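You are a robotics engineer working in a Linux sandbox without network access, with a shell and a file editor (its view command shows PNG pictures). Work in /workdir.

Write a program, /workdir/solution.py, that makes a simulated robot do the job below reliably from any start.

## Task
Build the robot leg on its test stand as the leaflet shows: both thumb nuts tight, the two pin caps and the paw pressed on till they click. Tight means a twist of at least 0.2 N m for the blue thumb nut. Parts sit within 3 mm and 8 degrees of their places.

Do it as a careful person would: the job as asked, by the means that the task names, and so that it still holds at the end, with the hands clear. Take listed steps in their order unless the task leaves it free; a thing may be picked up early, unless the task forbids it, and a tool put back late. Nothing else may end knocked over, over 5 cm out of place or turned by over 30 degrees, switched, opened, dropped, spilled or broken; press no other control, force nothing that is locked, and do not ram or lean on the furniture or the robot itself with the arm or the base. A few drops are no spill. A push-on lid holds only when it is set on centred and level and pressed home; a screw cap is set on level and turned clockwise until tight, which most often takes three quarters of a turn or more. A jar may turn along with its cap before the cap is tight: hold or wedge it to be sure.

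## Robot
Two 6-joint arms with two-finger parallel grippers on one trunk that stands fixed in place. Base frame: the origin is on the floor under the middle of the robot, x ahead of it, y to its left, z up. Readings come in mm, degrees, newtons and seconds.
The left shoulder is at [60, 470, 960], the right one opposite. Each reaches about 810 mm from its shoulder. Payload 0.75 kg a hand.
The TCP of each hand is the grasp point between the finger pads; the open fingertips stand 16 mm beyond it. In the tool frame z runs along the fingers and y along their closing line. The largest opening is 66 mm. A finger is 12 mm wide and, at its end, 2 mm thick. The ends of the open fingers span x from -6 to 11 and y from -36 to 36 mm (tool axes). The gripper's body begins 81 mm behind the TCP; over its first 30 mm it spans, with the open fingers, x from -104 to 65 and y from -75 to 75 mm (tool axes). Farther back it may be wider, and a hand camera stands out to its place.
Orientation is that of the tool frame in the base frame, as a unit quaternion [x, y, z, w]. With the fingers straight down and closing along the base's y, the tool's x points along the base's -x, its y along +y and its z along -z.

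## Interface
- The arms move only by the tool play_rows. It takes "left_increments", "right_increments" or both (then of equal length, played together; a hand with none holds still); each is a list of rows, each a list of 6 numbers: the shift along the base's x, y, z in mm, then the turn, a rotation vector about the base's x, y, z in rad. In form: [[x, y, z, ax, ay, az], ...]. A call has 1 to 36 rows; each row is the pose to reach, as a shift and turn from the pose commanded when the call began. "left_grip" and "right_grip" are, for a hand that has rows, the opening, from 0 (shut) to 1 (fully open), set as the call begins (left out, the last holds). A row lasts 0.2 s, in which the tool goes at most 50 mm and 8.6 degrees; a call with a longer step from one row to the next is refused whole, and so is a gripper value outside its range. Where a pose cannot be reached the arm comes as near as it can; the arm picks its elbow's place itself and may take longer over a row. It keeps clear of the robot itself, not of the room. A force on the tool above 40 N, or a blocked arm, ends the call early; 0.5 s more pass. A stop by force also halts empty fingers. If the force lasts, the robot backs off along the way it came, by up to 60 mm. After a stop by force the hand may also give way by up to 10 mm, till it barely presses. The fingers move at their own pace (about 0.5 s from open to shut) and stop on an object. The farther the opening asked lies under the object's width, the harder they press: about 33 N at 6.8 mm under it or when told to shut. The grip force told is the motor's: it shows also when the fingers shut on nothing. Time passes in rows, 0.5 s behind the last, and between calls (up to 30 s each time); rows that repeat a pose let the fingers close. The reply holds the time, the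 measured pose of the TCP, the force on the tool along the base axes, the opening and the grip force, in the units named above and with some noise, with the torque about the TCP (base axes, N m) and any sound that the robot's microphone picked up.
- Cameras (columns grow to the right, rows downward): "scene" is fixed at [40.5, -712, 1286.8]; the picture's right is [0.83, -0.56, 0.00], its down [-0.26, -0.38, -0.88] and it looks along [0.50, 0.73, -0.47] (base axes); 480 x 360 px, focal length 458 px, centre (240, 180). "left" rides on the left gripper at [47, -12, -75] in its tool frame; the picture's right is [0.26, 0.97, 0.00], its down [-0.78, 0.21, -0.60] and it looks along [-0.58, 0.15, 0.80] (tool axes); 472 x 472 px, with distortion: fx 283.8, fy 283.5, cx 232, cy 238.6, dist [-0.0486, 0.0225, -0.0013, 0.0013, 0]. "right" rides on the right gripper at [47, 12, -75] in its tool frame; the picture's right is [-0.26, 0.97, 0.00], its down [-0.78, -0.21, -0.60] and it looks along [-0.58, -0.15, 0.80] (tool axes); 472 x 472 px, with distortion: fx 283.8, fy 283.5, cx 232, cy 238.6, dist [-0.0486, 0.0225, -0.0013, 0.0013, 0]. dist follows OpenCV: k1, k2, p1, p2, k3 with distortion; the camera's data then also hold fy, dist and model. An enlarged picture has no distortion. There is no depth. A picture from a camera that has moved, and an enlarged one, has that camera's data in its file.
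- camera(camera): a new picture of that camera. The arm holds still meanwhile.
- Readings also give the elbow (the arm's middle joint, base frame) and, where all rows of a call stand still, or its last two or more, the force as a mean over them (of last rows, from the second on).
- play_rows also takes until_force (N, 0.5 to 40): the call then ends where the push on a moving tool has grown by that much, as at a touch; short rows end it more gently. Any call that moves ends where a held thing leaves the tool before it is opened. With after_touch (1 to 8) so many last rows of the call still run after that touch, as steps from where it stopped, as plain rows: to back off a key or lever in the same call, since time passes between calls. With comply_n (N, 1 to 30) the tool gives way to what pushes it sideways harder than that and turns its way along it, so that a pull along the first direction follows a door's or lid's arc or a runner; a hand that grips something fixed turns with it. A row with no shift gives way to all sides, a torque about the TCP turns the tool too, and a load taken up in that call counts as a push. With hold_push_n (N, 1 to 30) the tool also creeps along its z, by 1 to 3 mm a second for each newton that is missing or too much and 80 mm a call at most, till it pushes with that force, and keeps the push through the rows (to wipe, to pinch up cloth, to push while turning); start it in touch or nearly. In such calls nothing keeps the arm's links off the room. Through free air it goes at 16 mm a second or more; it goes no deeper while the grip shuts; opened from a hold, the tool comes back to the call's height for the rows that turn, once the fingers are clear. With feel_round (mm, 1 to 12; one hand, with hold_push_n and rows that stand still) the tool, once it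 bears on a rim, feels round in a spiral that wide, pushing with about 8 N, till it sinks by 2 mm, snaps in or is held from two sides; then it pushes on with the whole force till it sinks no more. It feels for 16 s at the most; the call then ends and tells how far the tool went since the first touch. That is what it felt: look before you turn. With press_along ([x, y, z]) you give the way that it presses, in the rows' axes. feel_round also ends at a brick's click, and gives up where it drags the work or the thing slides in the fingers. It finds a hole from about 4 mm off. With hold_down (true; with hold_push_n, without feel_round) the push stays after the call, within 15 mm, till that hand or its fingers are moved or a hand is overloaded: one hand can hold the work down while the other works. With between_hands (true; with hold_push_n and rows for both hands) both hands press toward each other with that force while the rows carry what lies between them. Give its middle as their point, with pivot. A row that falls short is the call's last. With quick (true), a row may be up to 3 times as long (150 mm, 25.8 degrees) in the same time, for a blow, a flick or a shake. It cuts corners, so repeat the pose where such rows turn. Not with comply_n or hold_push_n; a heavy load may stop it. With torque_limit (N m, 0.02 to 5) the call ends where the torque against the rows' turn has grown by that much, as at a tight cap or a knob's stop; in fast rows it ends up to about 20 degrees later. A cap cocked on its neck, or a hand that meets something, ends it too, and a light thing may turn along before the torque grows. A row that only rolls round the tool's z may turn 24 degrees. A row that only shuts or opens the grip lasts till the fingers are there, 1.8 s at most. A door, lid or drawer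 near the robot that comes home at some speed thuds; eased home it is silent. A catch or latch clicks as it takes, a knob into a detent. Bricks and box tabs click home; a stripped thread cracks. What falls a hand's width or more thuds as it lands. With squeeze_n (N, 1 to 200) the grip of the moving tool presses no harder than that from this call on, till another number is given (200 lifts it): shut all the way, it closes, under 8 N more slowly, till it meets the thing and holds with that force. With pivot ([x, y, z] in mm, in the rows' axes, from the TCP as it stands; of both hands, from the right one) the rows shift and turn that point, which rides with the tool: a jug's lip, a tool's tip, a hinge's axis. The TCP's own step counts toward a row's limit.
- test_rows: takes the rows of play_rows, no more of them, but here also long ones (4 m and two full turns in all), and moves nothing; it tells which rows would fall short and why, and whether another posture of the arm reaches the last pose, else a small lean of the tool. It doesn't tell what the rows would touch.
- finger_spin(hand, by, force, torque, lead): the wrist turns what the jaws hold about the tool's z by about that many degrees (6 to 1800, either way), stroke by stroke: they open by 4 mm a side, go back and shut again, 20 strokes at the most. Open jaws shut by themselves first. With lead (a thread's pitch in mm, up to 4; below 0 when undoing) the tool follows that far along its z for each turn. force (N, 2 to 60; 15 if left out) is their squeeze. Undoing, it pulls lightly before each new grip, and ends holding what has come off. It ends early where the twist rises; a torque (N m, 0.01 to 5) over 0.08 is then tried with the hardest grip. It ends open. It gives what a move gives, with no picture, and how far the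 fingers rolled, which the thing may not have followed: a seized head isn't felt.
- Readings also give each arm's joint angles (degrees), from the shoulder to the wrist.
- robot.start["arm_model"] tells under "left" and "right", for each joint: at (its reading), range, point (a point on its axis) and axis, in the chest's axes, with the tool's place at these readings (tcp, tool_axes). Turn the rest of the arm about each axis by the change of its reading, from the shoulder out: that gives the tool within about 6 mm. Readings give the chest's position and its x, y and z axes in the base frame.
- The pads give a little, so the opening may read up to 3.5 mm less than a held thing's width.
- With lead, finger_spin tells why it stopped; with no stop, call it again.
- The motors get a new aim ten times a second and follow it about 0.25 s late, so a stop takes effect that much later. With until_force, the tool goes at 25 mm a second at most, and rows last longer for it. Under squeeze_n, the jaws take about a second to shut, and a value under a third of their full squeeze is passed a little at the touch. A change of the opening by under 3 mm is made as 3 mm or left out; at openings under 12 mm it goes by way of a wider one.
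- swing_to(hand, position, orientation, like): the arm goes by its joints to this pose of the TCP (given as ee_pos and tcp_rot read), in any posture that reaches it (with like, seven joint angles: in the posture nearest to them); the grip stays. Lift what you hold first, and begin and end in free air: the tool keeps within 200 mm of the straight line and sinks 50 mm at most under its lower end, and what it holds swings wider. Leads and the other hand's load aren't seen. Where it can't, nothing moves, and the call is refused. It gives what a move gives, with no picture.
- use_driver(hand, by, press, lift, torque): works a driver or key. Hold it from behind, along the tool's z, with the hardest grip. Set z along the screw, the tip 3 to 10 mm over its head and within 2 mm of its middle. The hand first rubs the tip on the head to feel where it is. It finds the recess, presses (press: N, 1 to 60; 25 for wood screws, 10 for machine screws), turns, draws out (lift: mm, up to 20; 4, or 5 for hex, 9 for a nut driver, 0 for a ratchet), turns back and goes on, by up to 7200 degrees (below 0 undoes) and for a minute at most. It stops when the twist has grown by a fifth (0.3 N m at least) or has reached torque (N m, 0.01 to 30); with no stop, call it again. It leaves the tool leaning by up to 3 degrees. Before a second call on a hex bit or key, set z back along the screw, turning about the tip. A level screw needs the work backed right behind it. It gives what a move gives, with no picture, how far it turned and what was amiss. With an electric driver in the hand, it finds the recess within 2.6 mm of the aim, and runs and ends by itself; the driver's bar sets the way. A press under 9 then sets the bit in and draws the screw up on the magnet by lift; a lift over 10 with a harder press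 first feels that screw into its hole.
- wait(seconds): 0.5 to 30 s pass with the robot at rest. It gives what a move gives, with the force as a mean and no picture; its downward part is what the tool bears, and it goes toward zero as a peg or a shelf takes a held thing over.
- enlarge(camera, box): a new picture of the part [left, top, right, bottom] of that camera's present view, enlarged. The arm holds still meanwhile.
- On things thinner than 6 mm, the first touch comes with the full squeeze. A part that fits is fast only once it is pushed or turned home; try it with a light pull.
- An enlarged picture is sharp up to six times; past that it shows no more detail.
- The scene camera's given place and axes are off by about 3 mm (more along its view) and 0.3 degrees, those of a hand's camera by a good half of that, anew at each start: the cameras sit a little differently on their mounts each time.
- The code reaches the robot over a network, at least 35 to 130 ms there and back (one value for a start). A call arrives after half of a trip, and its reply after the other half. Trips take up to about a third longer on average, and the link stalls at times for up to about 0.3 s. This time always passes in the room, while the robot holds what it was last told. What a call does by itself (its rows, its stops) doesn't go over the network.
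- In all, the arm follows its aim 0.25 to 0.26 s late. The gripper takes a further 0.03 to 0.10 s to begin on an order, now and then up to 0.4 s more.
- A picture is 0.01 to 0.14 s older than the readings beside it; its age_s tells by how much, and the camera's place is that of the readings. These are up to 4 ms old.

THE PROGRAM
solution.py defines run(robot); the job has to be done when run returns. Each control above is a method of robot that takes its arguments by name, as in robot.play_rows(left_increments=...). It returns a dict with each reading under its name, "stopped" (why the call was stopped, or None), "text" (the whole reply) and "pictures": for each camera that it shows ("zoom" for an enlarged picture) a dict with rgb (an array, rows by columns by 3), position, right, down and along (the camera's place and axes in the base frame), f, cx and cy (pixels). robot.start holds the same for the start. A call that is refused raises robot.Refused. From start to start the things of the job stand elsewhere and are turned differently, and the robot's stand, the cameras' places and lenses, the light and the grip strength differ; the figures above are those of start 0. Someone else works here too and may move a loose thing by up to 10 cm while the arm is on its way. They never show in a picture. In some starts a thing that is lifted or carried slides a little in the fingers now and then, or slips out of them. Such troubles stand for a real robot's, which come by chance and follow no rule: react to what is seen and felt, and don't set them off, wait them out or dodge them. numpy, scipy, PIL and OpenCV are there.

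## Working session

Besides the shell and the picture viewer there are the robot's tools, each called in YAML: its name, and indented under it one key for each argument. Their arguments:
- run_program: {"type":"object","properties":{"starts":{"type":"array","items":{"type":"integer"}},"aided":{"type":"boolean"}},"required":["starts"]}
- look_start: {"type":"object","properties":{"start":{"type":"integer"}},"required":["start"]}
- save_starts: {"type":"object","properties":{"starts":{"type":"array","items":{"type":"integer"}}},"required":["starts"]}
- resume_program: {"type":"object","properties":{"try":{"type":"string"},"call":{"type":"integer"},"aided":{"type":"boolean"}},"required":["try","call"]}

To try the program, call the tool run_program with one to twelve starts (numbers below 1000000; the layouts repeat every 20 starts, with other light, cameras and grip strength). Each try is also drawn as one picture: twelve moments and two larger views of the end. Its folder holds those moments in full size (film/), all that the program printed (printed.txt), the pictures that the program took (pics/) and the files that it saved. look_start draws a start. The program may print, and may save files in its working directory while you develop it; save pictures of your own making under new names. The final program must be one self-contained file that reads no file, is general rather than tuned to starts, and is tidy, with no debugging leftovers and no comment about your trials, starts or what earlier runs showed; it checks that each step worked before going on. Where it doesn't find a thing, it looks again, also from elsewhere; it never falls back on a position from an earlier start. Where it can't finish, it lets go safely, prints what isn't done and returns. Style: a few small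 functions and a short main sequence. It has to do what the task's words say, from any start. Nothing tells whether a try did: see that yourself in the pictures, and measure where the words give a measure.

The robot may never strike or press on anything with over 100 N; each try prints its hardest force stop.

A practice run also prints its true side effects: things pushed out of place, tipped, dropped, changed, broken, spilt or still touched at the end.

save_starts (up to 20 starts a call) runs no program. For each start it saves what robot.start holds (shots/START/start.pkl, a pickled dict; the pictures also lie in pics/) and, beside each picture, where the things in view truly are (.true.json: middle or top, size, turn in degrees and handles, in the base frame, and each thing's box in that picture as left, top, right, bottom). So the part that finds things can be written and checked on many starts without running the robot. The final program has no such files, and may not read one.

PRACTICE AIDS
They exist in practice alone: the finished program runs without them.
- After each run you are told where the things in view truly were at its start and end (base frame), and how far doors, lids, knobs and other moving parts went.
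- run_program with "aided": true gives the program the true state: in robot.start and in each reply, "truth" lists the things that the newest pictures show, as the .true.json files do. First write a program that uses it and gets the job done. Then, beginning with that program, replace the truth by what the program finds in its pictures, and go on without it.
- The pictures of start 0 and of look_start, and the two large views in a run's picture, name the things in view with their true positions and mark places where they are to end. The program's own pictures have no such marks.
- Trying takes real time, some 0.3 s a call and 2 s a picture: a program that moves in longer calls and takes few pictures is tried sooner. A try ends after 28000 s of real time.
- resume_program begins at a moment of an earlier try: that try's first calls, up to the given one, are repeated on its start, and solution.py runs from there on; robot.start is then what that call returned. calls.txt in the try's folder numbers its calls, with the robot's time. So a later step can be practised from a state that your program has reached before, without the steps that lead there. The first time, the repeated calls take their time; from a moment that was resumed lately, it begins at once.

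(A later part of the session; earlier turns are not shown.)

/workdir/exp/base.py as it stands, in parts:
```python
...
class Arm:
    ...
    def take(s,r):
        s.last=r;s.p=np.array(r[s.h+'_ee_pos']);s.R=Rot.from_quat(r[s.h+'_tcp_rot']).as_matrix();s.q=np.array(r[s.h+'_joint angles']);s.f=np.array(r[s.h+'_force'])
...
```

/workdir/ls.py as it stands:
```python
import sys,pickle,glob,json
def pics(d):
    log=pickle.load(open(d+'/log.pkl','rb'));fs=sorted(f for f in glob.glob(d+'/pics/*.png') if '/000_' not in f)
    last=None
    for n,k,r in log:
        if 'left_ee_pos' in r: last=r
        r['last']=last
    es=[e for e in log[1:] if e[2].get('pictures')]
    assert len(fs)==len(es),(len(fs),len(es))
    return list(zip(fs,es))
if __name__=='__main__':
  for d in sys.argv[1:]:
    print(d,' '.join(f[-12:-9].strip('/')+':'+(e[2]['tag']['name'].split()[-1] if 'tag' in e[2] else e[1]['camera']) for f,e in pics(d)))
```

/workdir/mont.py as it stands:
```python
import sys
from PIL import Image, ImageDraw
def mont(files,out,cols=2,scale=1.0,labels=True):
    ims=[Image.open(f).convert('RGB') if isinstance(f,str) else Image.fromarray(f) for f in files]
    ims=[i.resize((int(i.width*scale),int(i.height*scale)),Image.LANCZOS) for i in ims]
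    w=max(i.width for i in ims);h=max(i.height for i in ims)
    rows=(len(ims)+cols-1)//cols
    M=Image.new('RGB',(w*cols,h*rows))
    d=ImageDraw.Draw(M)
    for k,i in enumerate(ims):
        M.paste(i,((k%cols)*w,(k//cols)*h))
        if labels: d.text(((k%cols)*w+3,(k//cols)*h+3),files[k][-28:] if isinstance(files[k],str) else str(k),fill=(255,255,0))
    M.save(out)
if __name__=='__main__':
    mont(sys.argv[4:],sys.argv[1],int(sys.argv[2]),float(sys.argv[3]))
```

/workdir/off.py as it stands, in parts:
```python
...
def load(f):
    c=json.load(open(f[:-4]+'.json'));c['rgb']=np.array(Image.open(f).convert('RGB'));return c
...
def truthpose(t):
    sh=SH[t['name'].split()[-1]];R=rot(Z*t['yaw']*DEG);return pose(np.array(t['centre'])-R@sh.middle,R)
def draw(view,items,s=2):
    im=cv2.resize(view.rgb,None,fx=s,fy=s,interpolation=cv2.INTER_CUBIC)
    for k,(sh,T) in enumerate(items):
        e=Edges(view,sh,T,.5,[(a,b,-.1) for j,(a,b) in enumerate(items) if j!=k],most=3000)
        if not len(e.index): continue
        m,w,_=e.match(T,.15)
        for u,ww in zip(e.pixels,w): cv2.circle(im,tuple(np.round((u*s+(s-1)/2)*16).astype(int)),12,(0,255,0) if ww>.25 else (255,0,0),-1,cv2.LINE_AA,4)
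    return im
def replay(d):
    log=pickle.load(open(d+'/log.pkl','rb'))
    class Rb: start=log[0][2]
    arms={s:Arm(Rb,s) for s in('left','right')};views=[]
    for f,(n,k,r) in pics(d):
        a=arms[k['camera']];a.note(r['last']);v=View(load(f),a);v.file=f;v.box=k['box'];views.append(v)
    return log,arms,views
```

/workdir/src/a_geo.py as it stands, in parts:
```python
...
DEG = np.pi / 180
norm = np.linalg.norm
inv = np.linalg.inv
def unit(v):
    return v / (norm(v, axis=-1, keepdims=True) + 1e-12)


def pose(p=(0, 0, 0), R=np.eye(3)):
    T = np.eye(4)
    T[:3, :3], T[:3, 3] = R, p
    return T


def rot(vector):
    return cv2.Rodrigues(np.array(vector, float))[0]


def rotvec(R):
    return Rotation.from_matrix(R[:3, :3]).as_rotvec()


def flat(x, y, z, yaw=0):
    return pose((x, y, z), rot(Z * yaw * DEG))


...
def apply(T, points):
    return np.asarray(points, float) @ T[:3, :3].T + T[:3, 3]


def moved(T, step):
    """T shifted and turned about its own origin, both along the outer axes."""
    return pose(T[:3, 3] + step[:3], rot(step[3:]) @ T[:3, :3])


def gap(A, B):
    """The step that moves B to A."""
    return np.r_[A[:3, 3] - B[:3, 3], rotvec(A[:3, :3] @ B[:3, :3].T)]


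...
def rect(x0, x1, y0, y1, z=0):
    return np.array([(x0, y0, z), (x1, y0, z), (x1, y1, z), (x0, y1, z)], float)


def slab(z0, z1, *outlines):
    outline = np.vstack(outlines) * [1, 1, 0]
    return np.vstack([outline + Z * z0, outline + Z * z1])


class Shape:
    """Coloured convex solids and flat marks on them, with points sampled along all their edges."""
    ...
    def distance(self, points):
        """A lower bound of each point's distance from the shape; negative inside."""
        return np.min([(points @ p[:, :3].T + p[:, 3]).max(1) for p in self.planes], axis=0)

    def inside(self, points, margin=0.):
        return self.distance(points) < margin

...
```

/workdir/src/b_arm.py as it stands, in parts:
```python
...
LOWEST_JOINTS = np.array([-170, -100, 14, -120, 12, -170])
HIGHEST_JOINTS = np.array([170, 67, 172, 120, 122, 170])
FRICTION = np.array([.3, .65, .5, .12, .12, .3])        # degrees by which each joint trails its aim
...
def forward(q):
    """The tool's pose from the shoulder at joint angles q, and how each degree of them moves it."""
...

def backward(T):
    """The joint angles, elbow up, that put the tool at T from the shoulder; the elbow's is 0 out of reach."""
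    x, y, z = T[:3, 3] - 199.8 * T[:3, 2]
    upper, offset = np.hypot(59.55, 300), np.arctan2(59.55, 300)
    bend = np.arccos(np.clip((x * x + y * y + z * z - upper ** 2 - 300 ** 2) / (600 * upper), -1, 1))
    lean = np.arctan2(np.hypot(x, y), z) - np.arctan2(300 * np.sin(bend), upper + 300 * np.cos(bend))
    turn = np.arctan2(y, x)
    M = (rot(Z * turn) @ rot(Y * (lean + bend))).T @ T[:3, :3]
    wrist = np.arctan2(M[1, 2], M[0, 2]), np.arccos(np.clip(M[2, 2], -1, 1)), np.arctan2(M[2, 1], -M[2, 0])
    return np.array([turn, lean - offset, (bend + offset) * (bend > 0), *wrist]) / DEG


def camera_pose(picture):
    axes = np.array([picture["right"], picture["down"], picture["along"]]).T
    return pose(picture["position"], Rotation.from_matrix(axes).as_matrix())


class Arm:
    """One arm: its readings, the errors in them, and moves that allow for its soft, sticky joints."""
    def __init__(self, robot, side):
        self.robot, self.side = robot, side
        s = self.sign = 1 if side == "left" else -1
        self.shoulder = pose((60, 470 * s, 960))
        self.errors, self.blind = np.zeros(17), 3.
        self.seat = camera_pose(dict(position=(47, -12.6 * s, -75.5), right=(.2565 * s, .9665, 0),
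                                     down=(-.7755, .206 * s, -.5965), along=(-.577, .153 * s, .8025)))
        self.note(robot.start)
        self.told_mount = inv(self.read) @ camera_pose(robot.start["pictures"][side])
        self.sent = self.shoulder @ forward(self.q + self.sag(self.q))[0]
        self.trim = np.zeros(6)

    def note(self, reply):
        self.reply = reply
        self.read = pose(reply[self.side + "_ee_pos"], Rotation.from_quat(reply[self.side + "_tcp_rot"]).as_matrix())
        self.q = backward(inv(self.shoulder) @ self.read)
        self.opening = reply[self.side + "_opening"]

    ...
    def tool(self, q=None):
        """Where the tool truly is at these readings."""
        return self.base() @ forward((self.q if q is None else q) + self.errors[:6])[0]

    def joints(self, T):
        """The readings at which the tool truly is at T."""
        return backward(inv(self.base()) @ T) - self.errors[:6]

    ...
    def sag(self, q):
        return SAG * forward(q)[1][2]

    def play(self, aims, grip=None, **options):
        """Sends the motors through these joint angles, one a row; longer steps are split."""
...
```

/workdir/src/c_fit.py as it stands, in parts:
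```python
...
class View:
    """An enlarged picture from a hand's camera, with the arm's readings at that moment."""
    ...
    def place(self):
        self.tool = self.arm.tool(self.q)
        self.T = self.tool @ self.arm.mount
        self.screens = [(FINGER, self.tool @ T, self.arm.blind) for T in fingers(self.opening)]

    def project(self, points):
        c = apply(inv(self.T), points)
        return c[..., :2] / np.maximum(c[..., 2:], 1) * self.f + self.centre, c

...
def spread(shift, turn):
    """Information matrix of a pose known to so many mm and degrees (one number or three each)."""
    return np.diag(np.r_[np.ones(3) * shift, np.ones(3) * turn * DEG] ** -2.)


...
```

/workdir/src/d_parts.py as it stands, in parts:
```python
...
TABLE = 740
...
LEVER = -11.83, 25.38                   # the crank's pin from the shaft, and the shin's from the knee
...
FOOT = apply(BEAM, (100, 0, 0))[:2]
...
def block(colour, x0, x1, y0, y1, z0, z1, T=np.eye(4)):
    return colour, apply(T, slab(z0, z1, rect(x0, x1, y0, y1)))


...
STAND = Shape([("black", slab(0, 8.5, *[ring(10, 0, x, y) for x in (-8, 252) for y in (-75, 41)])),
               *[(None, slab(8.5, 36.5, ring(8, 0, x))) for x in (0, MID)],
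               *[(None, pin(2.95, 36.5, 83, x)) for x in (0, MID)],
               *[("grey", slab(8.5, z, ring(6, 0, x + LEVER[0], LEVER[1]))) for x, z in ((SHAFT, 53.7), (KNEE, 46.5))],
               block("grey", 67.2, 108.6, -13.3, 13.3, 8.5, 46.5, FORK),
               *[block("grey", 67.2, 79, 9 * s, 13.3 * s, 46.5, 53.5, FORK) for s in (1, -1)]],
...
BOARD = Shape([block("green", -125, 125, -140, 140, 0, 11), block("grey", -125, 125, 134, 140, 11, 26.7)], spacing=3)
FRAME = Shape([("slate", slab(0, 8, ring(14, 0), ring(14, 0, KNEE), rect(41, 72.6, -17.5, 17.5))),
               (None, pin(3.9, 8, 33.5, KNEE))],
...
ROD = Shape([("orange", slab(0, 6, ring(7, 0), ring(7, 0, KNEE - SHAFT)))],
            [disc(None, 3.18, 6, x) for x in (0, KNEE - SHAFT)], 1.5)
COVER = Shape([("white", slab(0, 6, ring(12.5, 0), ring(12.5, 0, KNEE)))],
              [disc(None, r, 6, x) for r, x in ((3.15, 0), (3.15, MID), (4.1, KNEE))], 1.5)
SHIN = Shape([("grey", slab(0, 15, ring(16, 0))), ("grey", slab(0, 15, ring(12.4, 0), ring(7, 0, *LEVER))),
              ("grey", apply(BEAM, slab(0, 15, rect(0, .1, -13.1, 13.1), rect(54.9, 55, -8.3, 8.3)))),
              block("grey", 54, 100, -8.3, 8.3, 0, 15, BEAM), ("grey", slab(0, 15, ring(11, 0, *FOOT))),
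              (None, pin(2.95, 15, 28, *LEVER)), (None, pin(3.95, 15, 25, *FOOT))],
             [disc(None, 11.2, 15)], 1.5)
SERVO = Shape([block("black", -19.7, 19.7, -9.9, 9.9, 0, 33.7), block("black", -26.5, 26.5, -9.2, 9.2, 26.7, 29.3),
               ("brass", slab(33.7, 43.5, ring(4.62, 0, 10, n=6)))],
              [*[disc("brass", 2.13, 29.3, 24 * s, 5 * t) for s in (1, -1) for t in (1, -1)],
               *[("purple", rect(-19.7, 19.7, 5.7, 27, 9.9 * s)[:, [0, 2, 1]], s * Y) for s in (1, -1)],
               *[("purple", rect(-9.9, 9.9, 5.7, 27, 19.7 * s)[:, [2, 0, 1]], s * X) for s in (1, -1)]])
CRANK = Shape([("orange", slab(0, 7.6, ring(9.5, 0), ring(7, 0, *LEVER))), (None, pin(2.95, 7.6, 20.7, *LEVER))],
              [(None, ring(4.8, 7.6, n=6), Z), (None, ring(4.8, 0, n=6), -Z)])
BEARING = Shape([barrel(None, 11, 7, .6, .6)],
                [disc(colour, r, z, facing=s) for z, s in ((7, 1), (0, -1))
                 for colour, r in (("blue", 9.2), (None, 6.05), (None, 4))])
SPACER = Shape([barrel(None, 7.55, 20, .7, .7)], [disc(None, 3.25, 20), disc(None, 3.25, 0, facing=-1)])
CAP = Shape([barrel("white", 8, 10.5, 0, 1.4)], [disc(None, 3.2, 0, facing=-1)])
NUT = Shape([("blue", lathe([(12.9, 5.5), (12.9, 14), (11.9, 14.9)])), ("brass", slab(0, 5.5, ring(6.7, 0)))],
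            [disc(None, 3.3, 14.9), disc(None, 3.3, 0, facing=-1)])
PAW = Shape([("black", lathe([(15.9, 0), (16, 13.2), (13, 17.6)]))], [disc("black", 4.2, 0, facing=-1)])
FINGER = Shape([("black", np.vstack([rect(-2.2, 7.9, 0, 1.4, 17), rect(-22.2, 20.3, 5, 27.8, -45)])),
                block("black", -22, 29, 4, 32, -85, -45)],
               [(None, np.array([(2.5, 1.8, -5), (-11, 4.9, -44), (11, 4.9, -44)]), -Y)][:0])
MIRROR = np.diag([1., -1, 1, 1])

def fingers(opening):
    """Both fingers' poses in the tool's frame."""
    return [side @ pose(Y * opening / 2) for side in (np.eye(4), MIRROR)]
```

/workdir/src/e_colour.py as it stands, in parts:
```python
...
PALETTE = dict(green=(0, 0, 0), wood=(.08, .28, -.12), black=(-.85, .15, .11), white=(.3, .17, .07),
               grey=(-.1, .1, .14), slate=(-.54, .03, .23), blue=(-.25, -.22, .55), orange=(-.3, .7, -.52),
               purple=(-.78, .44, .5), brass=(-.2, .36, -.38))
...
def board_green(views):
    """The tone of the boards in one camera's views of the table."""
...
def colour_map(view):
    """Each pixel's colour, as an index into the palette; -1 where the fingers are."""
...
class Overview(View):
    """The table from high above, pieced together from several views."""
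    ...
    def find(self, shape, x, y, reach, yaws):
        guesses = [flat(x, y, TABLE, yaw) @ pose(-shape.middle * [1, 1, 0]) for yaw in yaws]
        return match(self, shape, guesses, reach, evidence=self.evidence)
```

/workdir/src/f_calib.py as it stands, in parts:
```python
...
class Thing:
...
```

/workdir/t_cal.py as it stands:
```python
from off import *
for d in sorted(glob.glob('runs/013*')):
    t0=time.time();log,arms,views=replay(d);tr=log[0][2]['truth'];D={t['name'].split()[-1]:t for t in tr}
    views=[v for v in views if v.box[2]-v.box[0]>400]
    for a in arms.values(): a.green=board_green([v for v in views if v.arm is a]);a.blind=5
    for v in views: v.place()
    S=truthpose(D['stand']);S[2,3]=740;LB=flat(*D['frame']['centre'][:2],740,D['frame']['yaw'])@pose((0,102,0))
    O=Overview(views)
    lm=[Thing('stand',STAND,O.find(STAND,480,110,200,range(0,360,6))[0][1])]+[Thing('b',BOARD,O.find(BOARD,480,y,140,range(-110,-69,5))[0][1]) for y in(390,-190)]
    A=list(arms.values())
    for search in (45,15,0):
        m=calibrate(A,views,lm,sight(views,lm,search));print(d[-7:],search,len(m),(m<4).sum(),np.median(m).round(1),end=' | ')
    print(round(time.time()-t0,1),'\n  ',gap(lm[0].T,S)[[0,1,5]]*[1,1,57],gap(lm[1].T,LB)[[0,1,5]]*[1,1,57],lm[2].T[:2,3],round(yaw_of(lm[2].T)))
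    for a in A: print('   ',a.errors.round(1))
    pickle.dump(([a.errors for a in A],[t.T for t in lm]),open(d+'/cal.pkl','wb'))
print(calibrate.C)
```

```bash
cd /workdir && cat >> off.py <<'E'
def survey(d,full=True):
    log,arms,views=replay(d);E,L=pickle.load(open(d+'/cal.pkl','rb'))
    big=[v for v in views if v.box[2]-v.box[0]>400]
    for a,e in zip(arms.values(),E): a.errors=e;a.green=board_green([v for v in big if v.arm is a])
    for v in views: v.place()
    return log,arms,big if full else views,L
def ortho(views,T,x0,x1,y0,y1,res):
    ys,xs=np.mgrid[y1:y0:-res,x0:x1:res];P=apply(T,np.stack([xs,ys,0*xs],-1));L=[]
    for v in views:
        u=v.project(P)[0].astype('f4');im=cv2.remap(v.rgb,u,None,cv2.INTER_LINEAR).astype('f4');m=cv2.remap((colour_map(v)>=0).astype('u1'),u,None,cv2.INTER_NEAREST);im[m==0]=np.nan;L.append(im)
    import warnings;warnings.simplefilter('ignore')
    return np.nan_to_num(np.nanmedian(L,0)).astype('u1')
E
cat > an.py <<'E'
from off import *
ims=[]
for d in sorted(glob.glob('runs/013*')):
    log,arms,views,L=survey(d)
    im=ortho(views,pose((0,0,740)),200,1000,-500,700,2)
    for x in range(200,1000,100): im[::4,(x-200)//2]=(255,0,0)
    for y in range(-400,700,100): im[(700-y)//2,::4]=(255,0,0)
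    ims.append(im)
mont(ims,'v/a.png',4,1)
E
python an.py
```

```text
(no output)
```

View /workdir/v/a.png

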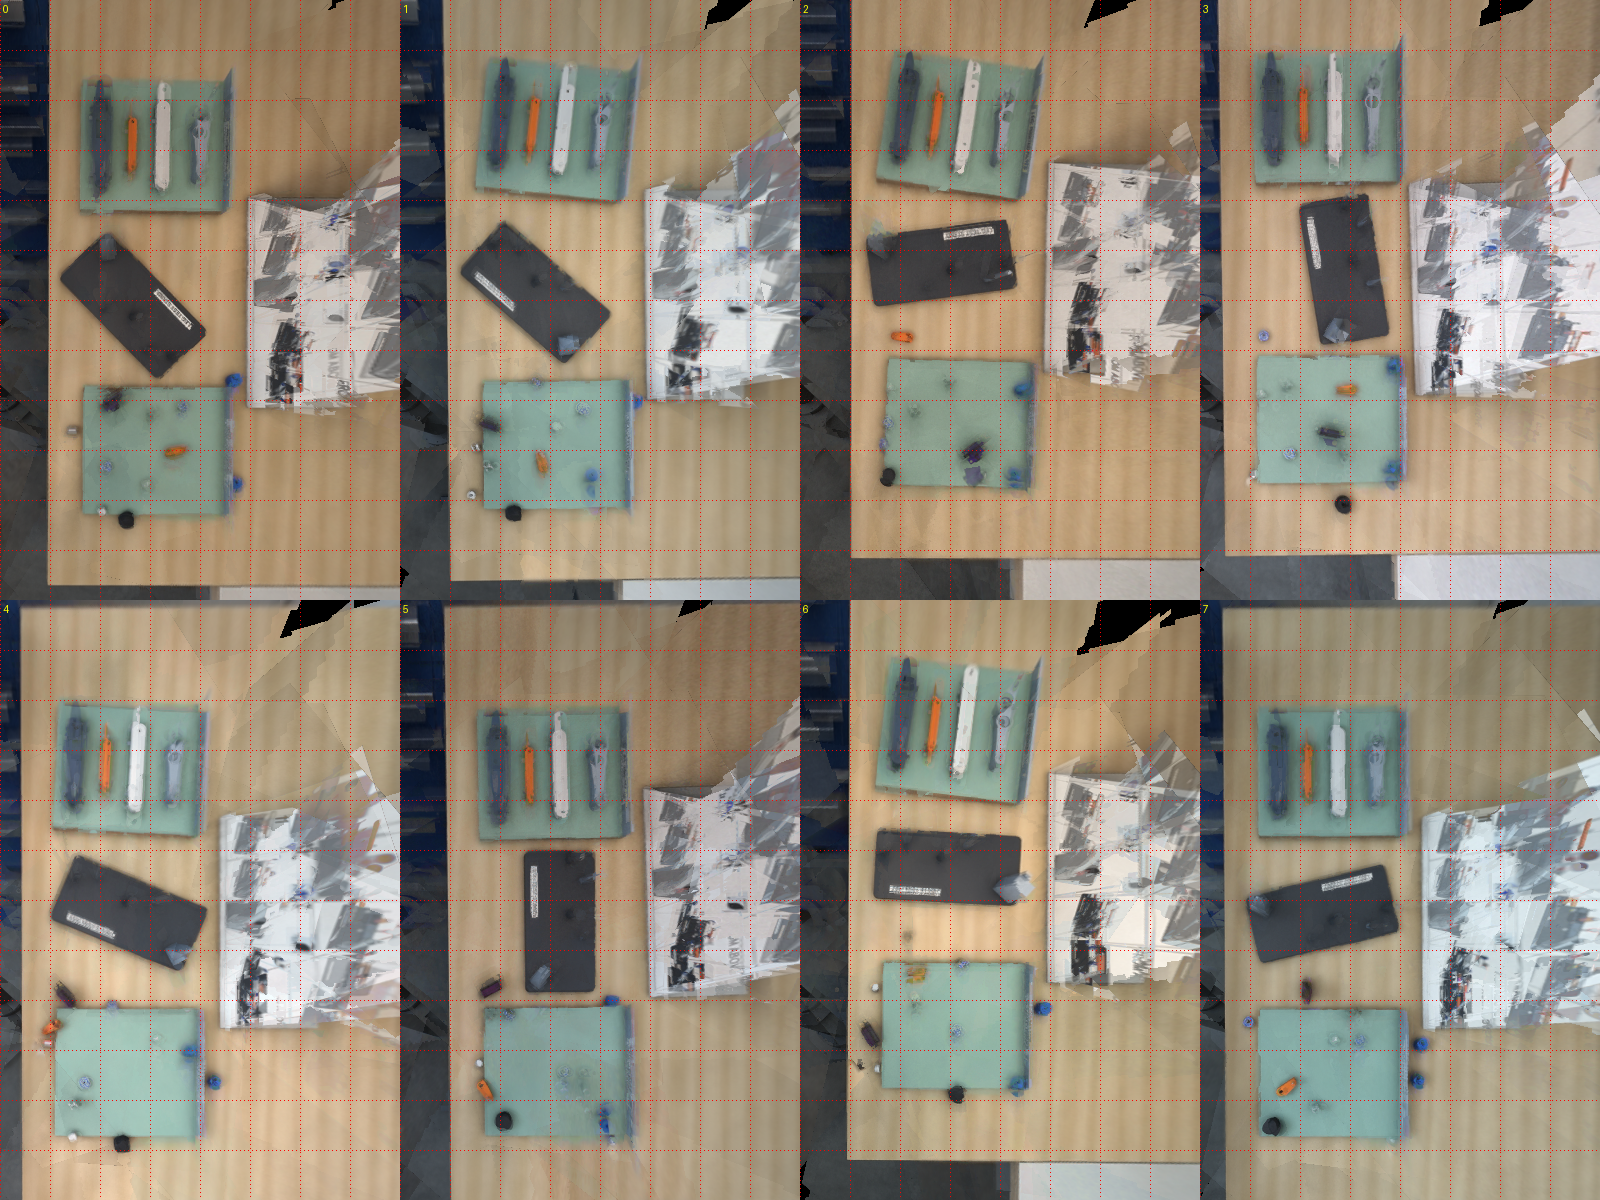

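```bash
cd /workdir && cat > an.py <<'E'
from off import *
ims=[]
for d in sorted(glob.glob('runs/013*'))[:5]:
    log,arms,views,L=survey(d)
    O=Overview(views)
    FOOTS=Shape([("white",slab(0,1,rect(0,60,-210,210)))],spacing=5)
    T=O.find(FOOTS,700,130,120,[0])[0][1]
    best=[]
    C=Shape([("white",slab(-1,0,rect(0,297,-210,210)))],spacing=4)
    for lean in (45,50,55,60,65,70):
        f=Fit(C,T@pose(R=rot(-Y*lean*DEG)),views,spread(20,3),16,finest=.5);best.append((f.score,lean,f.T))
    s,l,F=max(best,key=lambda b:b[0]);print(T[:3,3],round(s,2),l,F[:3,3],rotvec(F)/DEG,L[2][:2,3],L[1][:2,3])
    if len(ims)<2: ims+=[draw(views[6],[(C,F)],1),draw(views[3],[(C,F)],1)]
log,arms,views,L=survey('runs/013_start20',False)
for v in views:
    if 250<v.box[2]-v.box[0]<400: ims.append(draw(v,[(FINGER,T) for _,T,_ in v.screens] if not setattr(v,'sc',v.screens) else 0,1) if 0 else v.rgb);sc=v.screens;v.screens=[];ims[-1]=draw(v,[(FINGER,T) for _,T,_ in sc],1)
mont(ims,'v/a.png',2,1.3)
E
python an.py
```

```text
[793.98  94.   740.  ] 0.18 70 [773.31 102.46 754.22] [ -1.46 -69.54  -1.17] [ 505.02 -198.52] [500.14 396.77]
[793.98 114.   740.  ] 0.17 70 [779.93 116.71 746.46] [ -6.52 -65.46  -2.22] [ 506.48 -187.2 ] [501.06 429.23]
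[793.98 162.   740.  ] 0.34 60 [782.48 157.79 745.23] [ -0.82 -58.57  -1.43] [ 511.72 -144.89] [507.45 438.37]
[706. 126. 740.] 0.26 60 [699.71 137.03 743.43] [  0.33 -59.57   0.76] [ 456.03 -137.28] [448.68 452.61]
[634.    54.01 740.  ] 0.68 65 [636.44  53.08 743.31] [ -0.3  -60.21   0.09] [ 452.95 -241.88] [452.   355.45]
```

View /workdir/v/a.png

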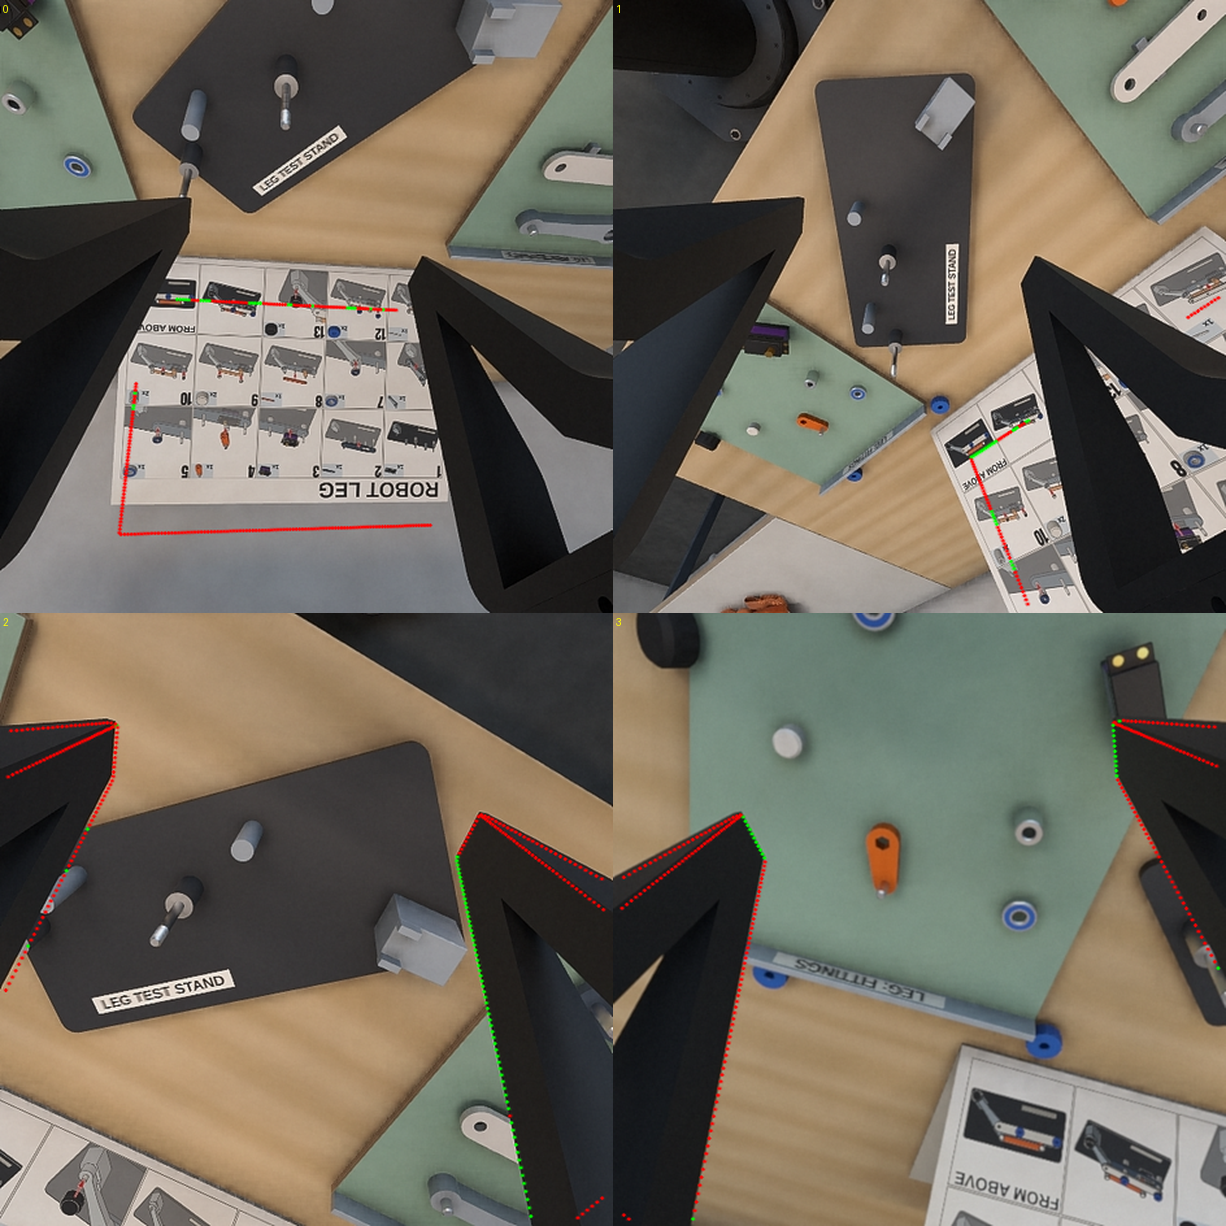

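```bash
cd /workdir && cat > an.py <<'E'
from off import *
ims=[]
for d in ('runs/013_start20','runs/013_start32'):
    log,arms,views,L=survey(d)
    im=ortho(views[:3],L[1]@pose((0,0,19)),-125,125,-140,140,.4)
    for x in range(-120,125,20): im[::6,int((x+125)/.4)]=(255,0,0)
    ims.append(im)
mont(ims,'v/a.png',2,1)
print(log[0][2]['arm_model']['left'])
E
python an.py
```

```text
{'at': [54.86, 30.49, 0.0, 58.5, 0.03, 92.36, 54.5], 'range': [[-175.0, 175.0], [-104.0, 70.0], [0.0, 0.0], [2.0, 178.0], [-175.0, 175.0], [-105.0, 126.0], [-175.0, 175.0]], 'point': [[60.0, 470.0, -48.1], [60.0, 470.0, 0.0], [60.0, 470.0, 0.0], [177.1, 303.6, 228.3], [292.2, 140.0, 231.8], [349.8, 58.3, 233.6], [348.3, 60.3, 128.9]], 'axis': [[0.0, 0.0, -1.0], [0.8178, 0.5756, 0.0], [0.0, 0.0, 0.0], [0.8178, 0.5756, 0.0], [-0.5755, 0.8176, -0.0176], [0.8178, 0.5756, -0.0005], [0.014, -0.019, 0.9997]], 'slides': [False, False, False, False, False, False, False], 'tcp': [347.1, 62.1, 33.9], 'tool_axes': [[-0.9999, 0.0055, 0.0133], [0.0057, 0.9998, 0.0189], [-0.0132, 0.019, -0.9997]]}
```

View /workdir/v/a.png

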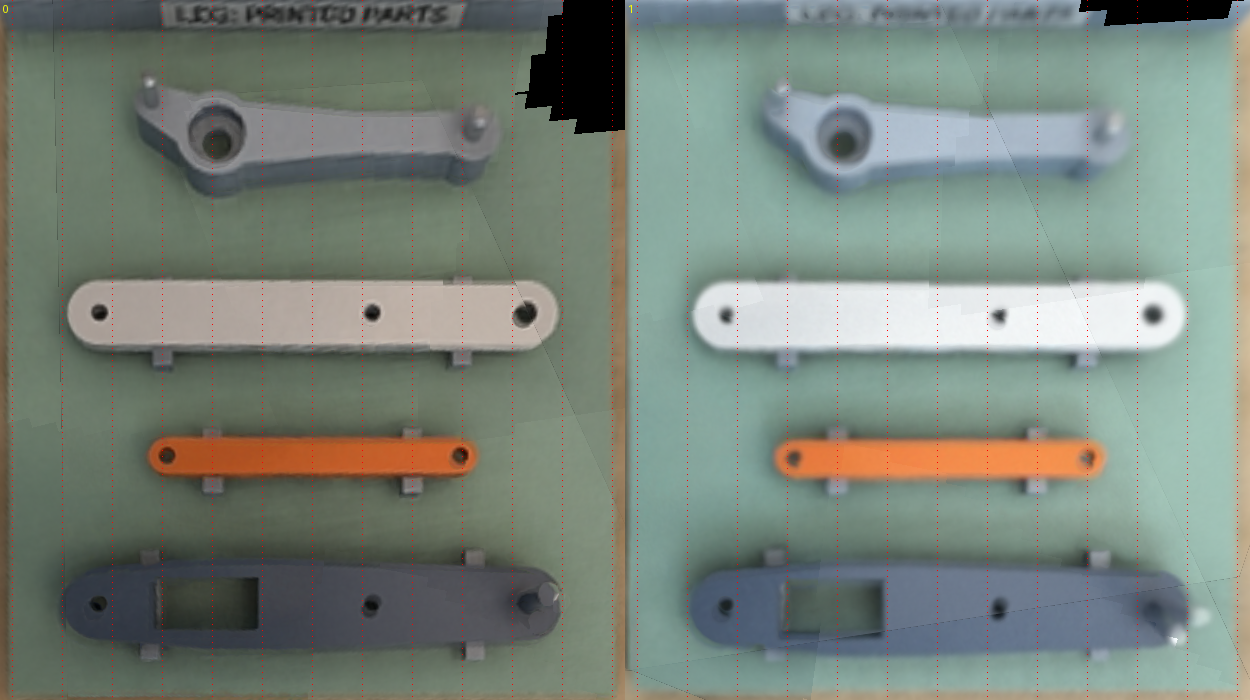

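```bash
cd /workdir
python - <<'E'
s=open('src/b_arm.py').read()
a=s.index("def backward");b=s.index("def camera_pose")
s=s[:a]+'''def backward(T):
    """The joint angles, elbow up, that put the tool at T from the shoulder; the elbow's is 0 out of reach."""
    x, y, z = np.moveaxis(T[..., :3, 3] - 199.8 * T[..., :3, 2], -1, 0)
    upper, offset = np.hypot(59.55, 300), np.arctan2(59.55, 300)
    bend = np.arccos(np.clip((x * x + y * y + z * z - upper ** 2 - 300 ** 2) / (600 * upper), -1, 1))
    lean = np.arctan2(np.hypot(x, y), z) - np.arctan2(300 * np.sin(bend), upper + 300 * np.cos(bend))
    turn = np.arctan2(y, x)
    forearm = Rotation.from_euler("yz", np.stack([lean + bend, turn], -1)).as_matrix()
    M = np.moveaxis(forearm.swapaxes(-1, -2) @ T[..., :3, :3], (-2, -1), (0, 1))
    wrist = np.arctan2(M[1, 2], M[0, 2]), np.arccos(np.clip(M[2, 2], -1, 1)), np.arctan2(M[2, 1], -M[2, 0])
    return np.stack([turn, lean - offset, (bend + offset) * (bend > 0), *wrist], -1) / DEG


'''+s[b:]
s=s.replace("        self.trim = np.zeros(6)\n","        self.trim, self.way, self.green = np.zeros(6), np.zeros(6), None\n")
s+='''
    def move(self, T, pace=10, grip=None, learn=True, **options):
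        """Moves the tool straight to T, leading each joint by its friction."""
        start = self.tool()
        step = gap(T, start)
        n = int(max(norm(step[:3]) / pace, norm(step[3:]) / DEG * 2 / pace)) + 1
        path = [self.q] + [self.joints(moved(start, step * (k + 1) / n)).clip(LOWEST_JOINTS - 2, HIGHEST_JOINTS + 2) for k in range(n)]
        aims = []
        for q0, q1 in zip(path, path[1:]):
            moving = abs(q1 - q0) * n * norm(forward(q1)[1].T * [1, 1, .5, 40, 40, 40], axis=1) > .15
            self.way = np.where(moving, np.sign(q1 - q0), self.way)
            aims.append(np.where(moving, q1, q0) + self.sag(q1) + self.trim + self.way * FRICTION * np.where(moving, 1, .5))
        self.play(aims + aims[-1:], grip, **options)
        self.aim = aims[-1]
        if learn:
            self.trim += .4 * np.clip(path[-1] - self.q, -.3, .3) * moving

    def settle(self, T, points=((0, 0, 13),), within=.5, tries=6):
        """Corrects the tool till these points of it stand over their places."""
        for _ in range(tries):
            miss = apply(self.tool(), points) - apply(T, points)
            if norm(miss[:, :2], axis=1).max() < within and abs(miss[:, 2]).max() < 1.5:
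                return True
            self.move(T)
        return False

    def grip(self, opening, rows=4, **options):
        still = {self.side + "_increments": [[0] * 6] * rows, self.side + "_grip": float(np.clip(opening / 66, 0, 1))}
        self.note(self.robot.play_rows(**still, **options))

    def look(self, points=None):
        """A picture from the hand, enlarged to hold these points."""
        box = np.array([0., 0, 472, 472])
        if points is not None:
            c = apply(inv(self.tool() @ self.mount), points)
            pixels = (c[:, :2] / np.maximum(c[:, 2:], 10) * 281 + [232, 238]).clip(0, 472)
            half = np.clip(np.ptp(pixels, axis=0).max() / 2 + 10, 40, 236)
            middle = ((pixels.min(0) + pixels.max(0)) / 2).clip(half, 472 - half)
            box = np.r_[middle - half, middle + half]
        return View(self.robot.enlarge(camera=self.side, box=box.round().tolist())["pictures"]["zoom"], self)
'''
open('src/b_arm.py','w').write(s)
s=open('src/d_parts.py').read()
s=s.replace('''-45)],
               [(None, np.array([(2.5, 1.8, -5), (-11, 4.9, -44), (11, 4.9, -44)]), -Y)][:0])''','''-45)], spacing=2)
PALM = Shape([block("black", -25, 33, -78, 78, -115, -78), block("black", 30, 68, -38, 38, -100, -62),
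              block("black", -106, -45, -28, 28, -155, -100), block("black", -45, 45, -45, 45, -240, -115)], spacing=7)''')
s=s.replace('FRAME = Shape','''LEAFLET = Shape([("white", np.vstack([rect(0, 150, -210, 210), rect(148, 150, -210, 210, 260)]))], spacing=5)
LEAFLET_FOOT = Shape([block("white", 0, 60, -210, 210, 0, 1), block("wood", -25, 0, -210, 210, 0, 1)], spacing=20)
FRAME = Shape''',1)
open('src/d_parts.py','w').write(s)
E
cat > src/g_plan.py <<'E'


# ---------------------------------------------------------------- choosing grips


def turns(axis, step, about=(0, 0, 0)):
    return np.array([pose(about, rot(axis * a * DEG)) @ pose(-np.array(about)) for a in range(0, 360, step)])


class Kind:
    """A kind of part: the ways to grip it, and the poses in which it looks and fits the same (twins).

    A pinch is its middle, the closing line's yaw, the part's width there, and the length and height of the faces.
    """

    def __init__(self, shape, pinches, twins=np.eye(4)[None]):
        self.shape, self.twins, self.round = shape, twins, len(twins) > 8
        grips = []
        for (middle, yaw, width, length, height), turn in itertools.product(pinches, turns(Y, 10)):
            R = rot(Z * (yaw - 90) * DEG) @ turn[:3, :3]
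            face = np.array([(x, 0, z) for x in np.arange(-length / 2, length / 2 + .1, 2)
                             for z in np.arange(.5 - height / 2, height / 2)]) @ turn[:3, :3]
            for x, z in itertools.product((-2, 3, 8), (17, 15, 13.5, 12, 10, 8, 5, 1)):
                u, _, w = (face + (x, 0, z)).T
                depth = np.min([16.5 - w, w + 6, u + 2.2 - .3 * (w - 17), 7.9 - .2 * (w - 17) - u], 0)
                held = np.clip(depth / 2 + .5, 0, 1).sum() / min(length / 2 + 1, 4)
                if held > 3:
                    cost = .03 * max(9 - held, 0) ** 2 + .01 * abs(x - 3) + .01 * abs(z - 9) + .1 * pinches.index((middle, yaw, width, length, height))
                    grips.append((pose(middle - R @ (x, 0, z), R), width, cost))
        grips = [grip for grip in grips if self.clears_hand(*grip[:2])]
        self.grips, self.widths, self.costs = map(np.array, zip(*grips))
        if not self.round:
            self.grips = np.vstack([self.grips, self.grips @ flat(6, 0, 0, 180)])
            self.widths, self.costs = np.tile(self.widths, 2), np.tile(self.costs, 2)

    def clears_hand(self, grip, width):
        points = apply(inv(grip), self.shape.probes[::3])
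        return self.round or PALM.distance(points).min() > 4 and not any(
            FINGER.inside(apply(inv(T), points)).any() for T in fingers(width + 2))


ROUND = turns(Z, 15)
KINDS = dict(
    frame=Kind(FRAME, [((x, 0, 4), 90, w, 16, 8) for x, w in ((60, 35), (85, 34.2), (125, 31.2))]),
    servo=Kind(SERVO, [((0, 0, 25), 90, 19.8, 30, 17)]),
    crank=Kind(CRANK, [((0, 0, 3.8), 25, 19, 0, 7.6)]),
    bearing=Kind(BEARING, [((0, 0, 3.5), 90, 22, 0, 7)], np.vstack([ROUND, ROUND @ turns(X, 180, BEARING.middle)[1]])),
    shin=Kind(SHIN, [((0, 0, 7.5), yaw, 32, 0, 15) for yaw in (45, 25, 65)] + [((46, -38.6, 8), 50, 16.6, 10, 14)]),
    rod=Kind(ROD, [((x, 0, 3), 90, 14, 16, 6) for x in (57.5, 37.5, 77.5)], turns(Z, 180, ROD.middle)),
    cap=Kind(CAP, [((0, 0, 5), 90, 16, 0, 9)], ROUND),
    spacer=Kind(SPACER, [((0, 0, z), 90, 15.1, 0, 12) for z in (14, 6)], np.vstack([ROUND, ROUND @ turns(X, 180, SPACER.middle)[1]])),
    cover=Kind(COVER, [((x, 0, 3), 90, 25, 16, 6) for x in (60, 83, 120)]),
    nut=Kind(NUT, [((0, 0, 10), 90, 25.8, 0, 9)], ROUND),
    paw=Kind(PAW, [((0, 0, 7), 90, 32, 0, 13)], ROUND))

SLACK = 7           # by how much the fingers open beyond a part's width
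SKIN = np.array([(x + (z - 17) * dx, y + (17 - z) * dy, z) for z in (17, 14.5, 12, 8, 4, -1, -7, -14, -22, -32, -45)
                 for x, dx in ((-2.5, .32), (3, .06), (8.2, -.2)) for y, dy in ((0, .05), (1.8, .43))])


class Ground:
    """How high things stand on the table, cell by cell, also grown sideways by some margins."""
    CORNER, SIZE = np.array([100, -620]), (850, 1350)

    def __init__(self, things):
        heights = np.full(self.SIZE, TABLE, "f4")
        for thing in things:
            for solid, planes in zip(thing.shape.solids, thing.shape.planes):
                outline = (apply(thing.T, solid)[:, :2] - self.CORNER).round().astype("i4")
                low, high = outline.min(0).clip(0, self.SIZE), (outline.max(0) + 1).clip(0, self.SIZE)
                if (high > low).all():
                    covered = cv2.fillConvexPoly(np.zeros(high - low, "u1"), cv2.convexHull((outline - low)[:, ::-1].astype("i4")), 1)
                    cells = np.argwhere(covered) + low
                    roofs = planes @ inv(thing.T)
                    roofs = roofs[roofs[:, 2] > .2]
                    top = (-((cells + self.CORNER) @ roofs[:, :2].T + roofs[:, 3]) / roofs[:, 2]).min(1, initial=apply(thing.T, solid)[:, 2].max())
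                    np.maximum.at(heights, tuple(cells.T), top)
        self.grown = {r: cv2.dilate(heights, cv2.getStructuringElement(cv2.MORPH_ELLIPSE if r < 9 else cv2.MORPH_RECT, (2 * r + 1,) * 2))
                      for r in (1, 3, 6, 10, 25)}

    def depths(self, T, points, margins):
        """How far each pose would have to rise for these points of it to clear everything, for each margin."""
        points = T[..., :3, :3].astype("f4") @ points.swapaxes(-1, -2).astype("f4") + T[..., :3, 3:].astype("f4")
        i, j = [(points[..., k, :] - (self.CORNER[k] - .5).astype("f4")).astype("i4").clip(0, self.SIZE[k] - 1) for k in (0, 1)]
        cells = i * self.SIZE[1] + j
        return [(self.grown[r].take(cells) - points[..., 2, :]).max(-1) for r in margins]

    def crowding(self, T, widths, slack, drop=0):
        """What it costs that the hand comes near things at these poses, and by how much it has to stay higher."""
        open_finger = SKIN + Y * (widths[:, None, None] + slack) / 2
        tips = SKIN[:18] + Y * widths[:, None, None] / 2
        points = np.concatenate([open_finger, tips], 1)
        tight, near, wide = self.depths(T, np.concatenate([points, points * [1, -1, 1]], 1), (1, 3, 6))
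        palm, = self.depths(T, PALM.probes, [10])
        rise = np.maximum(np.maximum(tight + 1, palm + 3), 0)
        cost = .25 * rise + .2 * (near + 1 - rise).clip(0, 4) + .05 * (wide + 1 - rise).clip(0, 4) + .04 * (palm + 15 - rise).clip(0)
        return np.where(rise > drop, np.inf, cost), rise


def strain(arm, T):
    """What it costs the arm to work at these poses and above them; infinite where it can't."""
    cost = 0
    for rise in 0, 55:
        q = arm.joints(pose(Z * rise) @ T)
        spare = np.minimum(q - LOWEST_JOINTS, HIGHEST_JOINTS - q)
        cost = cost + np.where(spare.min(-1) > 0, ((1 - spare / [10, 10, 30, 25, 15, 12]).clip(0) ** 2).sum(-1), np.inf)
    sight = -(T[..., 2, :3] @ unit(Z * 13 - arm.seat[:3, 3]))
    return cost + 1.5 * (1 + T[..., 2, 2]) + 3 * (.85 - sight).clip(0) ** 2 + .15 * (q[..., 3] / 90) ** 2


def options(arms, ground, kind, T, grips, widths, drop=0):
    """For each arm and grip, the least cost of holding the part so at T, with the tool's pose and its rise."""
    tools = T @ kind.twins[:, None] @ grips
    costs, rises = np.full((len(arms), *tools.shape[:2]), np.inf), np.zeros(tools.shape[:2])
    chosen = (tools[..., 2, 2] < -.4) & (abs(tools[..., 2, 1]) < np.maximum(abs(tools[..., 2, 1]).min() + .15, .2))
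    if chosen.any():
        costs[:, chosen] = [strain(arm, tools[chosen]) for arm in arms]
        chosen = np.isfinite(costs).any(0)
    if chosen.any():
        crowding, rises[chosen] = ground.crowding(tools[chosen], np.broadcast_to(widths, chosen.shape)[chosen], SLACK, drop)
        costs[:, chosen] += crowding
    best = costs.argmin(1), np.arange(len(grips))
    return costs.min(1), tools[best], rises[best]
E
cat > an.py <<'E'
import time;t0=time.time()
from off import *
print(time.time()-t0,{k:len(v.grips) for k,v in KINDS.items()})
GOAL=[('frame',flat(0,0,36.5)),('servo',flat(42,0,17.8)),('crank',flat(52,0,53.7)),('bearing',flat(167,0,44.5)),('shin',flat(167,0,46.5)),('bearing',flat(167,0,56.5)),
 ('rod',flat(52+LEVER[0],LEVER[1],61.5)),('cap',flat(52+LEVER[0],LEVER[1],67.5)),('cap',flat(167+LEVER[0],LEVER[1],67.5)),('spacer',flat(0,0,44.5)),('spacer',flat(107,0,44.5)),
 ('cover',flat(0,0,64.5)),('nut',flat(0,0,70.5)),('nut',flat(107,0,70.5)),('paw',flat(167+FOOT[0],FOOT[1],61.5))]
for s in range(20):
    class Rb: start=pickle.load(open(f'shots/{s}/start.pkl','rb'))
    arms=[Arm(Rb,x) for x in('left','right')];tr=pickle.load(open(f'shots/{s}/tr.pkl','rb'));D={t['name'].split()[-1]:t for t in tr}
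    S=truthpose(D['stand']);S[2,3]=740;things=[Thing('stand',STAND,S),Thing('l',LEAFLET,flat(D['frame']['centre'][0]+295,S[1,3],740))];t0=time.time();out=[]
    for n,G in GOAL:
        k=KINDS[n];g=Ground(things);c,tools,r=options(arms,g,k,S@G,k.grips,k.widths,6);c=c+k.costs
        if n in('frame','rod','cover','shin'):
            LB=flat(*D['frame']['centre'][:2],740,D['frame']['yaw'])@pose((0,102,0))
            c=c+options(arms,Ground([Thing('b',BOARD,LB)]),k,truthpose(D[n]),k.grips,k.widths)[0]
        a,i=np.unravel_index(c.argmin(),c.shape)
        out.append(f"{n[:2]}{'LR'[a]}{c.min():.1f}/{np.arccos(-tools[a,i,2,2])/DEG:.0f}"+(f"+{r[a,i]:.0f}" if r[a,i]>.5 else ''));things.append(Thing(n,k.shape,S@G))
    print(s,' '.join(out),round(time.time()-t0,1))
E
python an.py
```

```text
2.4370880126953125 {'frame': 3520, 'servo': 1728, 'crank': 1594, 'bearing': 750, 'shin': 4112, 'rod': 4656, 'cap': 812, 'spacer': 1644, 'cover': 3628, 'nut': 812, 'paw': 826}
0 frL0.1/10 seL2.0/20+3 crR0.7/30+1 beL0.5/0+1 shL0.1/0 beL1.7/0+4 roL0.2/10 caR0.6/20 caL0.3/0 spL0.4/30 spL0.2/0 coL1.2/0+3 nuR0.2/30 nuL0.0/0 paL0.0/0 2.1
1 frL0.1/0 seL1.8/0+3 crL0.3/0 beL0.7/20 shL0.3/10 beL1.9/20+5 roL0.1/0 caL0.3/0 caL0.4/10 spL0.2/0 spL0.2/0 coL1.0/0+3 nuL0.0/0 nuL0.0/0 paR0.4/40 2.0
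2 frL0.0/0 seL1.8/0+3 crL0.3/0 beL0.7/10+1 shL0.2/10 beL1.8/10+5 roL0.1/0 caL0.3/0 caL0.4/0 spL0.2/0 spL0.2/0 coL1.0/0+3 nuL0.0/0 nuL0.0/0 paR0.2/20 1.9
3 frL0.0/0 seL1.7/20+3 crL0.3/0 beL0.5/0+1 shL0.1/0 beL1.7/0+4 roL0.1/0 caL0.4/10 caL0.3/0 spL0.2/10 spL0.2/0 coL1.1/0+3 nuL0.1/10 nuL0.0/0 paL0.0/0 1.8
4 frL0.1/0 seL1.7/10+3 crL0.3/0 beL0.7/20 shL1.3/30 beL2.0/20+5 roL0.1/0 caL0.3/0 caL0.6/20 spL0.2/0 spL0.2/0 coL1.1/0+3 nuL0.0/0 nuL0.0/10 paR0.0/0 1.8
5 frL0.1/0 seL1.8/0+3 crL0.3/0 beL0.7/20 shL1.1/30 beL1.9/20+5 roL0.2/10 caL0.3/0 caL0.6/20 spL0.2/0 spL0.2/0 coL1.1/0+3 nuL0.0/0 nuL0.0/10 paR0.1/10 1.7
6 frL0.1/10 seL1.9/10+4 crL0.4/10 beL0.5/0+1 shL0.1/0 beL1.7/0+4 roL0.2/10 caL0.6/20 caL0.3/0 spL0.4/20 spL0.2/0 coL1.1/0+3 nuL0.2/20 nuL0.0/0 paL0.0/0 1.6
7 frL0.1/10 seL1.7/20+3 crL0.3/0 beL0.5/0+1 shL0.1/0 beL1.7/0+4 roL0.1/0 caL0.3/0 caL0.3/0 spL0.2/0 spL0.2/0 coL1.1/0+3 nuL0.0/0 nuL0.0/0 paL0.0/0 2.0
8 frL0.1/10 seL1.9/10+3 crL0.4/10 beL0.5/0+1 shL0.1/0 beL1.7/0+4 roL0.2/10 caL0.6/20 caL0.3/0 spL0.3/20 spL0.2/0 coL1.1/0+3 nuL0.1/20 nuL0.0/0 paL0.0/0 1.8
9 frL0.1/0 seL1.8/0+3 crL0.3/0 beL0.7/10 shL0.2/10 beL1.8/10+5 roL0.1/0 caL0.3/0 caL0.4/0 spL0.2/0 spL0.2/0 coL1.0/0+3 nuL0.0/0 nuL0.0/0 paR0.2/30 2.2
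10 frL0.0/0 seL1.7/30+3 crL0.3/0 beL0.5/0+1 shL0.1/0 beL1.7/0+4 roL0.1/0 caL0.3/0 caL0.3/0 spL0.2/0 spL0.2/0 coL1.0/0+3 nuL0.0/0 nuL0.0/0 paR0.1/20 2.4
11 frL0.1/0 seL1.7/20+3 crL0.3/0 beL0.5/0+1 shL0.1/0 beL1.7/0+4 roL0.1/0 caL0.3/0 caL0.4/10 spL0.2/0 spL0.2/0 coL1.1/0+3 nuL0.0/0 nuL0.0/0 paL0.1/10 2.1
12 frL0.1/10 seL1.8/0+3 crL0.3/0 beL0.7/10+1 shL0.1/10 beL1.8/10+5 roL0.1/0 caL0.3/0 caL0.4/0 spL0.2/0 spL0.2/0 coL1.0/0+3 nuL0.0/0 nuL0.0/0 paR0.2/30 2.0
13 frLinf/180 seLinf/180 crL1.0/40 beL0.7/20 shL0.6/20 beL1.9/20+5 roLinf/180 caL1.4/50 caR0.6/20 spL1.6/50 spL0.5/30 coLinf/180 nuL1.0/50 nuL0.2/30 paL0.0/0 1.5
14 frL0.2/10 seL1.8/0+3 crL0.4/10 beR0.9/30 shLinf/180 beR2.0/30+4 roL0.4/20 caL0.4/10 caL0.7/30 spL0.2/0 spL0.3/20 coL1.5/10+5 nuL0.0/0 nuL0.1/20 paR0.0/0 1.8
15 frL0.1/0 seL1.6/20+5 crL0.3/0 beL0.7/10+1 shL0.6/20 beL1.9/10+5 roL0.1/0 caL0.3/0 caL0.5/10 spL0.2/0 spL0.2/0 coL1.1/0+3 nuL0.0/0 nuL0.0/0 paR0.1/10 1.9
16 frL0.2/10 seL2.1/30+3 crL0.5/20 beL0.5/0+1 shL0.1/0 beL1.7/0+4 roL0.3/10 caL0.6/20 caL0.4/10 spL0.4/20 spL0.2/10 coL1.2/0+3 nuL0.2/20 nuL0.0/10 paL0.0/0 1.9
17 frL0.0/0 seL1.8/0+3 crL0.3/0 beL0.5/0+1 shL0.1/0 beL1.7/0+4 roL0.1/0 caL0.3/0 caL0.3/0 spL0.2/0 spL0.2/0 coL1.0/0+3 nuL0.0/0 nuL0.0/0 paL0.2/30 2.1
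18 frL0.1/0 seL1.8/0+3 crL0.3/0 beL0.7/20 shL0.3/20 beL1.9/20+5 roL0.1/0 caL0.3/0 caL0.5/10 spL0.2/0 spL0.2/10 coL1.0/0+3 nuL0.0/0 nuL0.0/10 paR0.9/50 1.8
19 frL0.1/10 seL1.9/20+3 crL0.4/10 beL0.5/0+1 shL0.1/0 beL1.7/0+4 roL0.3/10 caL0.6/20 caL0.3/0 spL0.3/20 spL0.2/0 coL1.2/0+3 nuL0.1/20 nuL0.0/0 paL0.0/0 1.9
```

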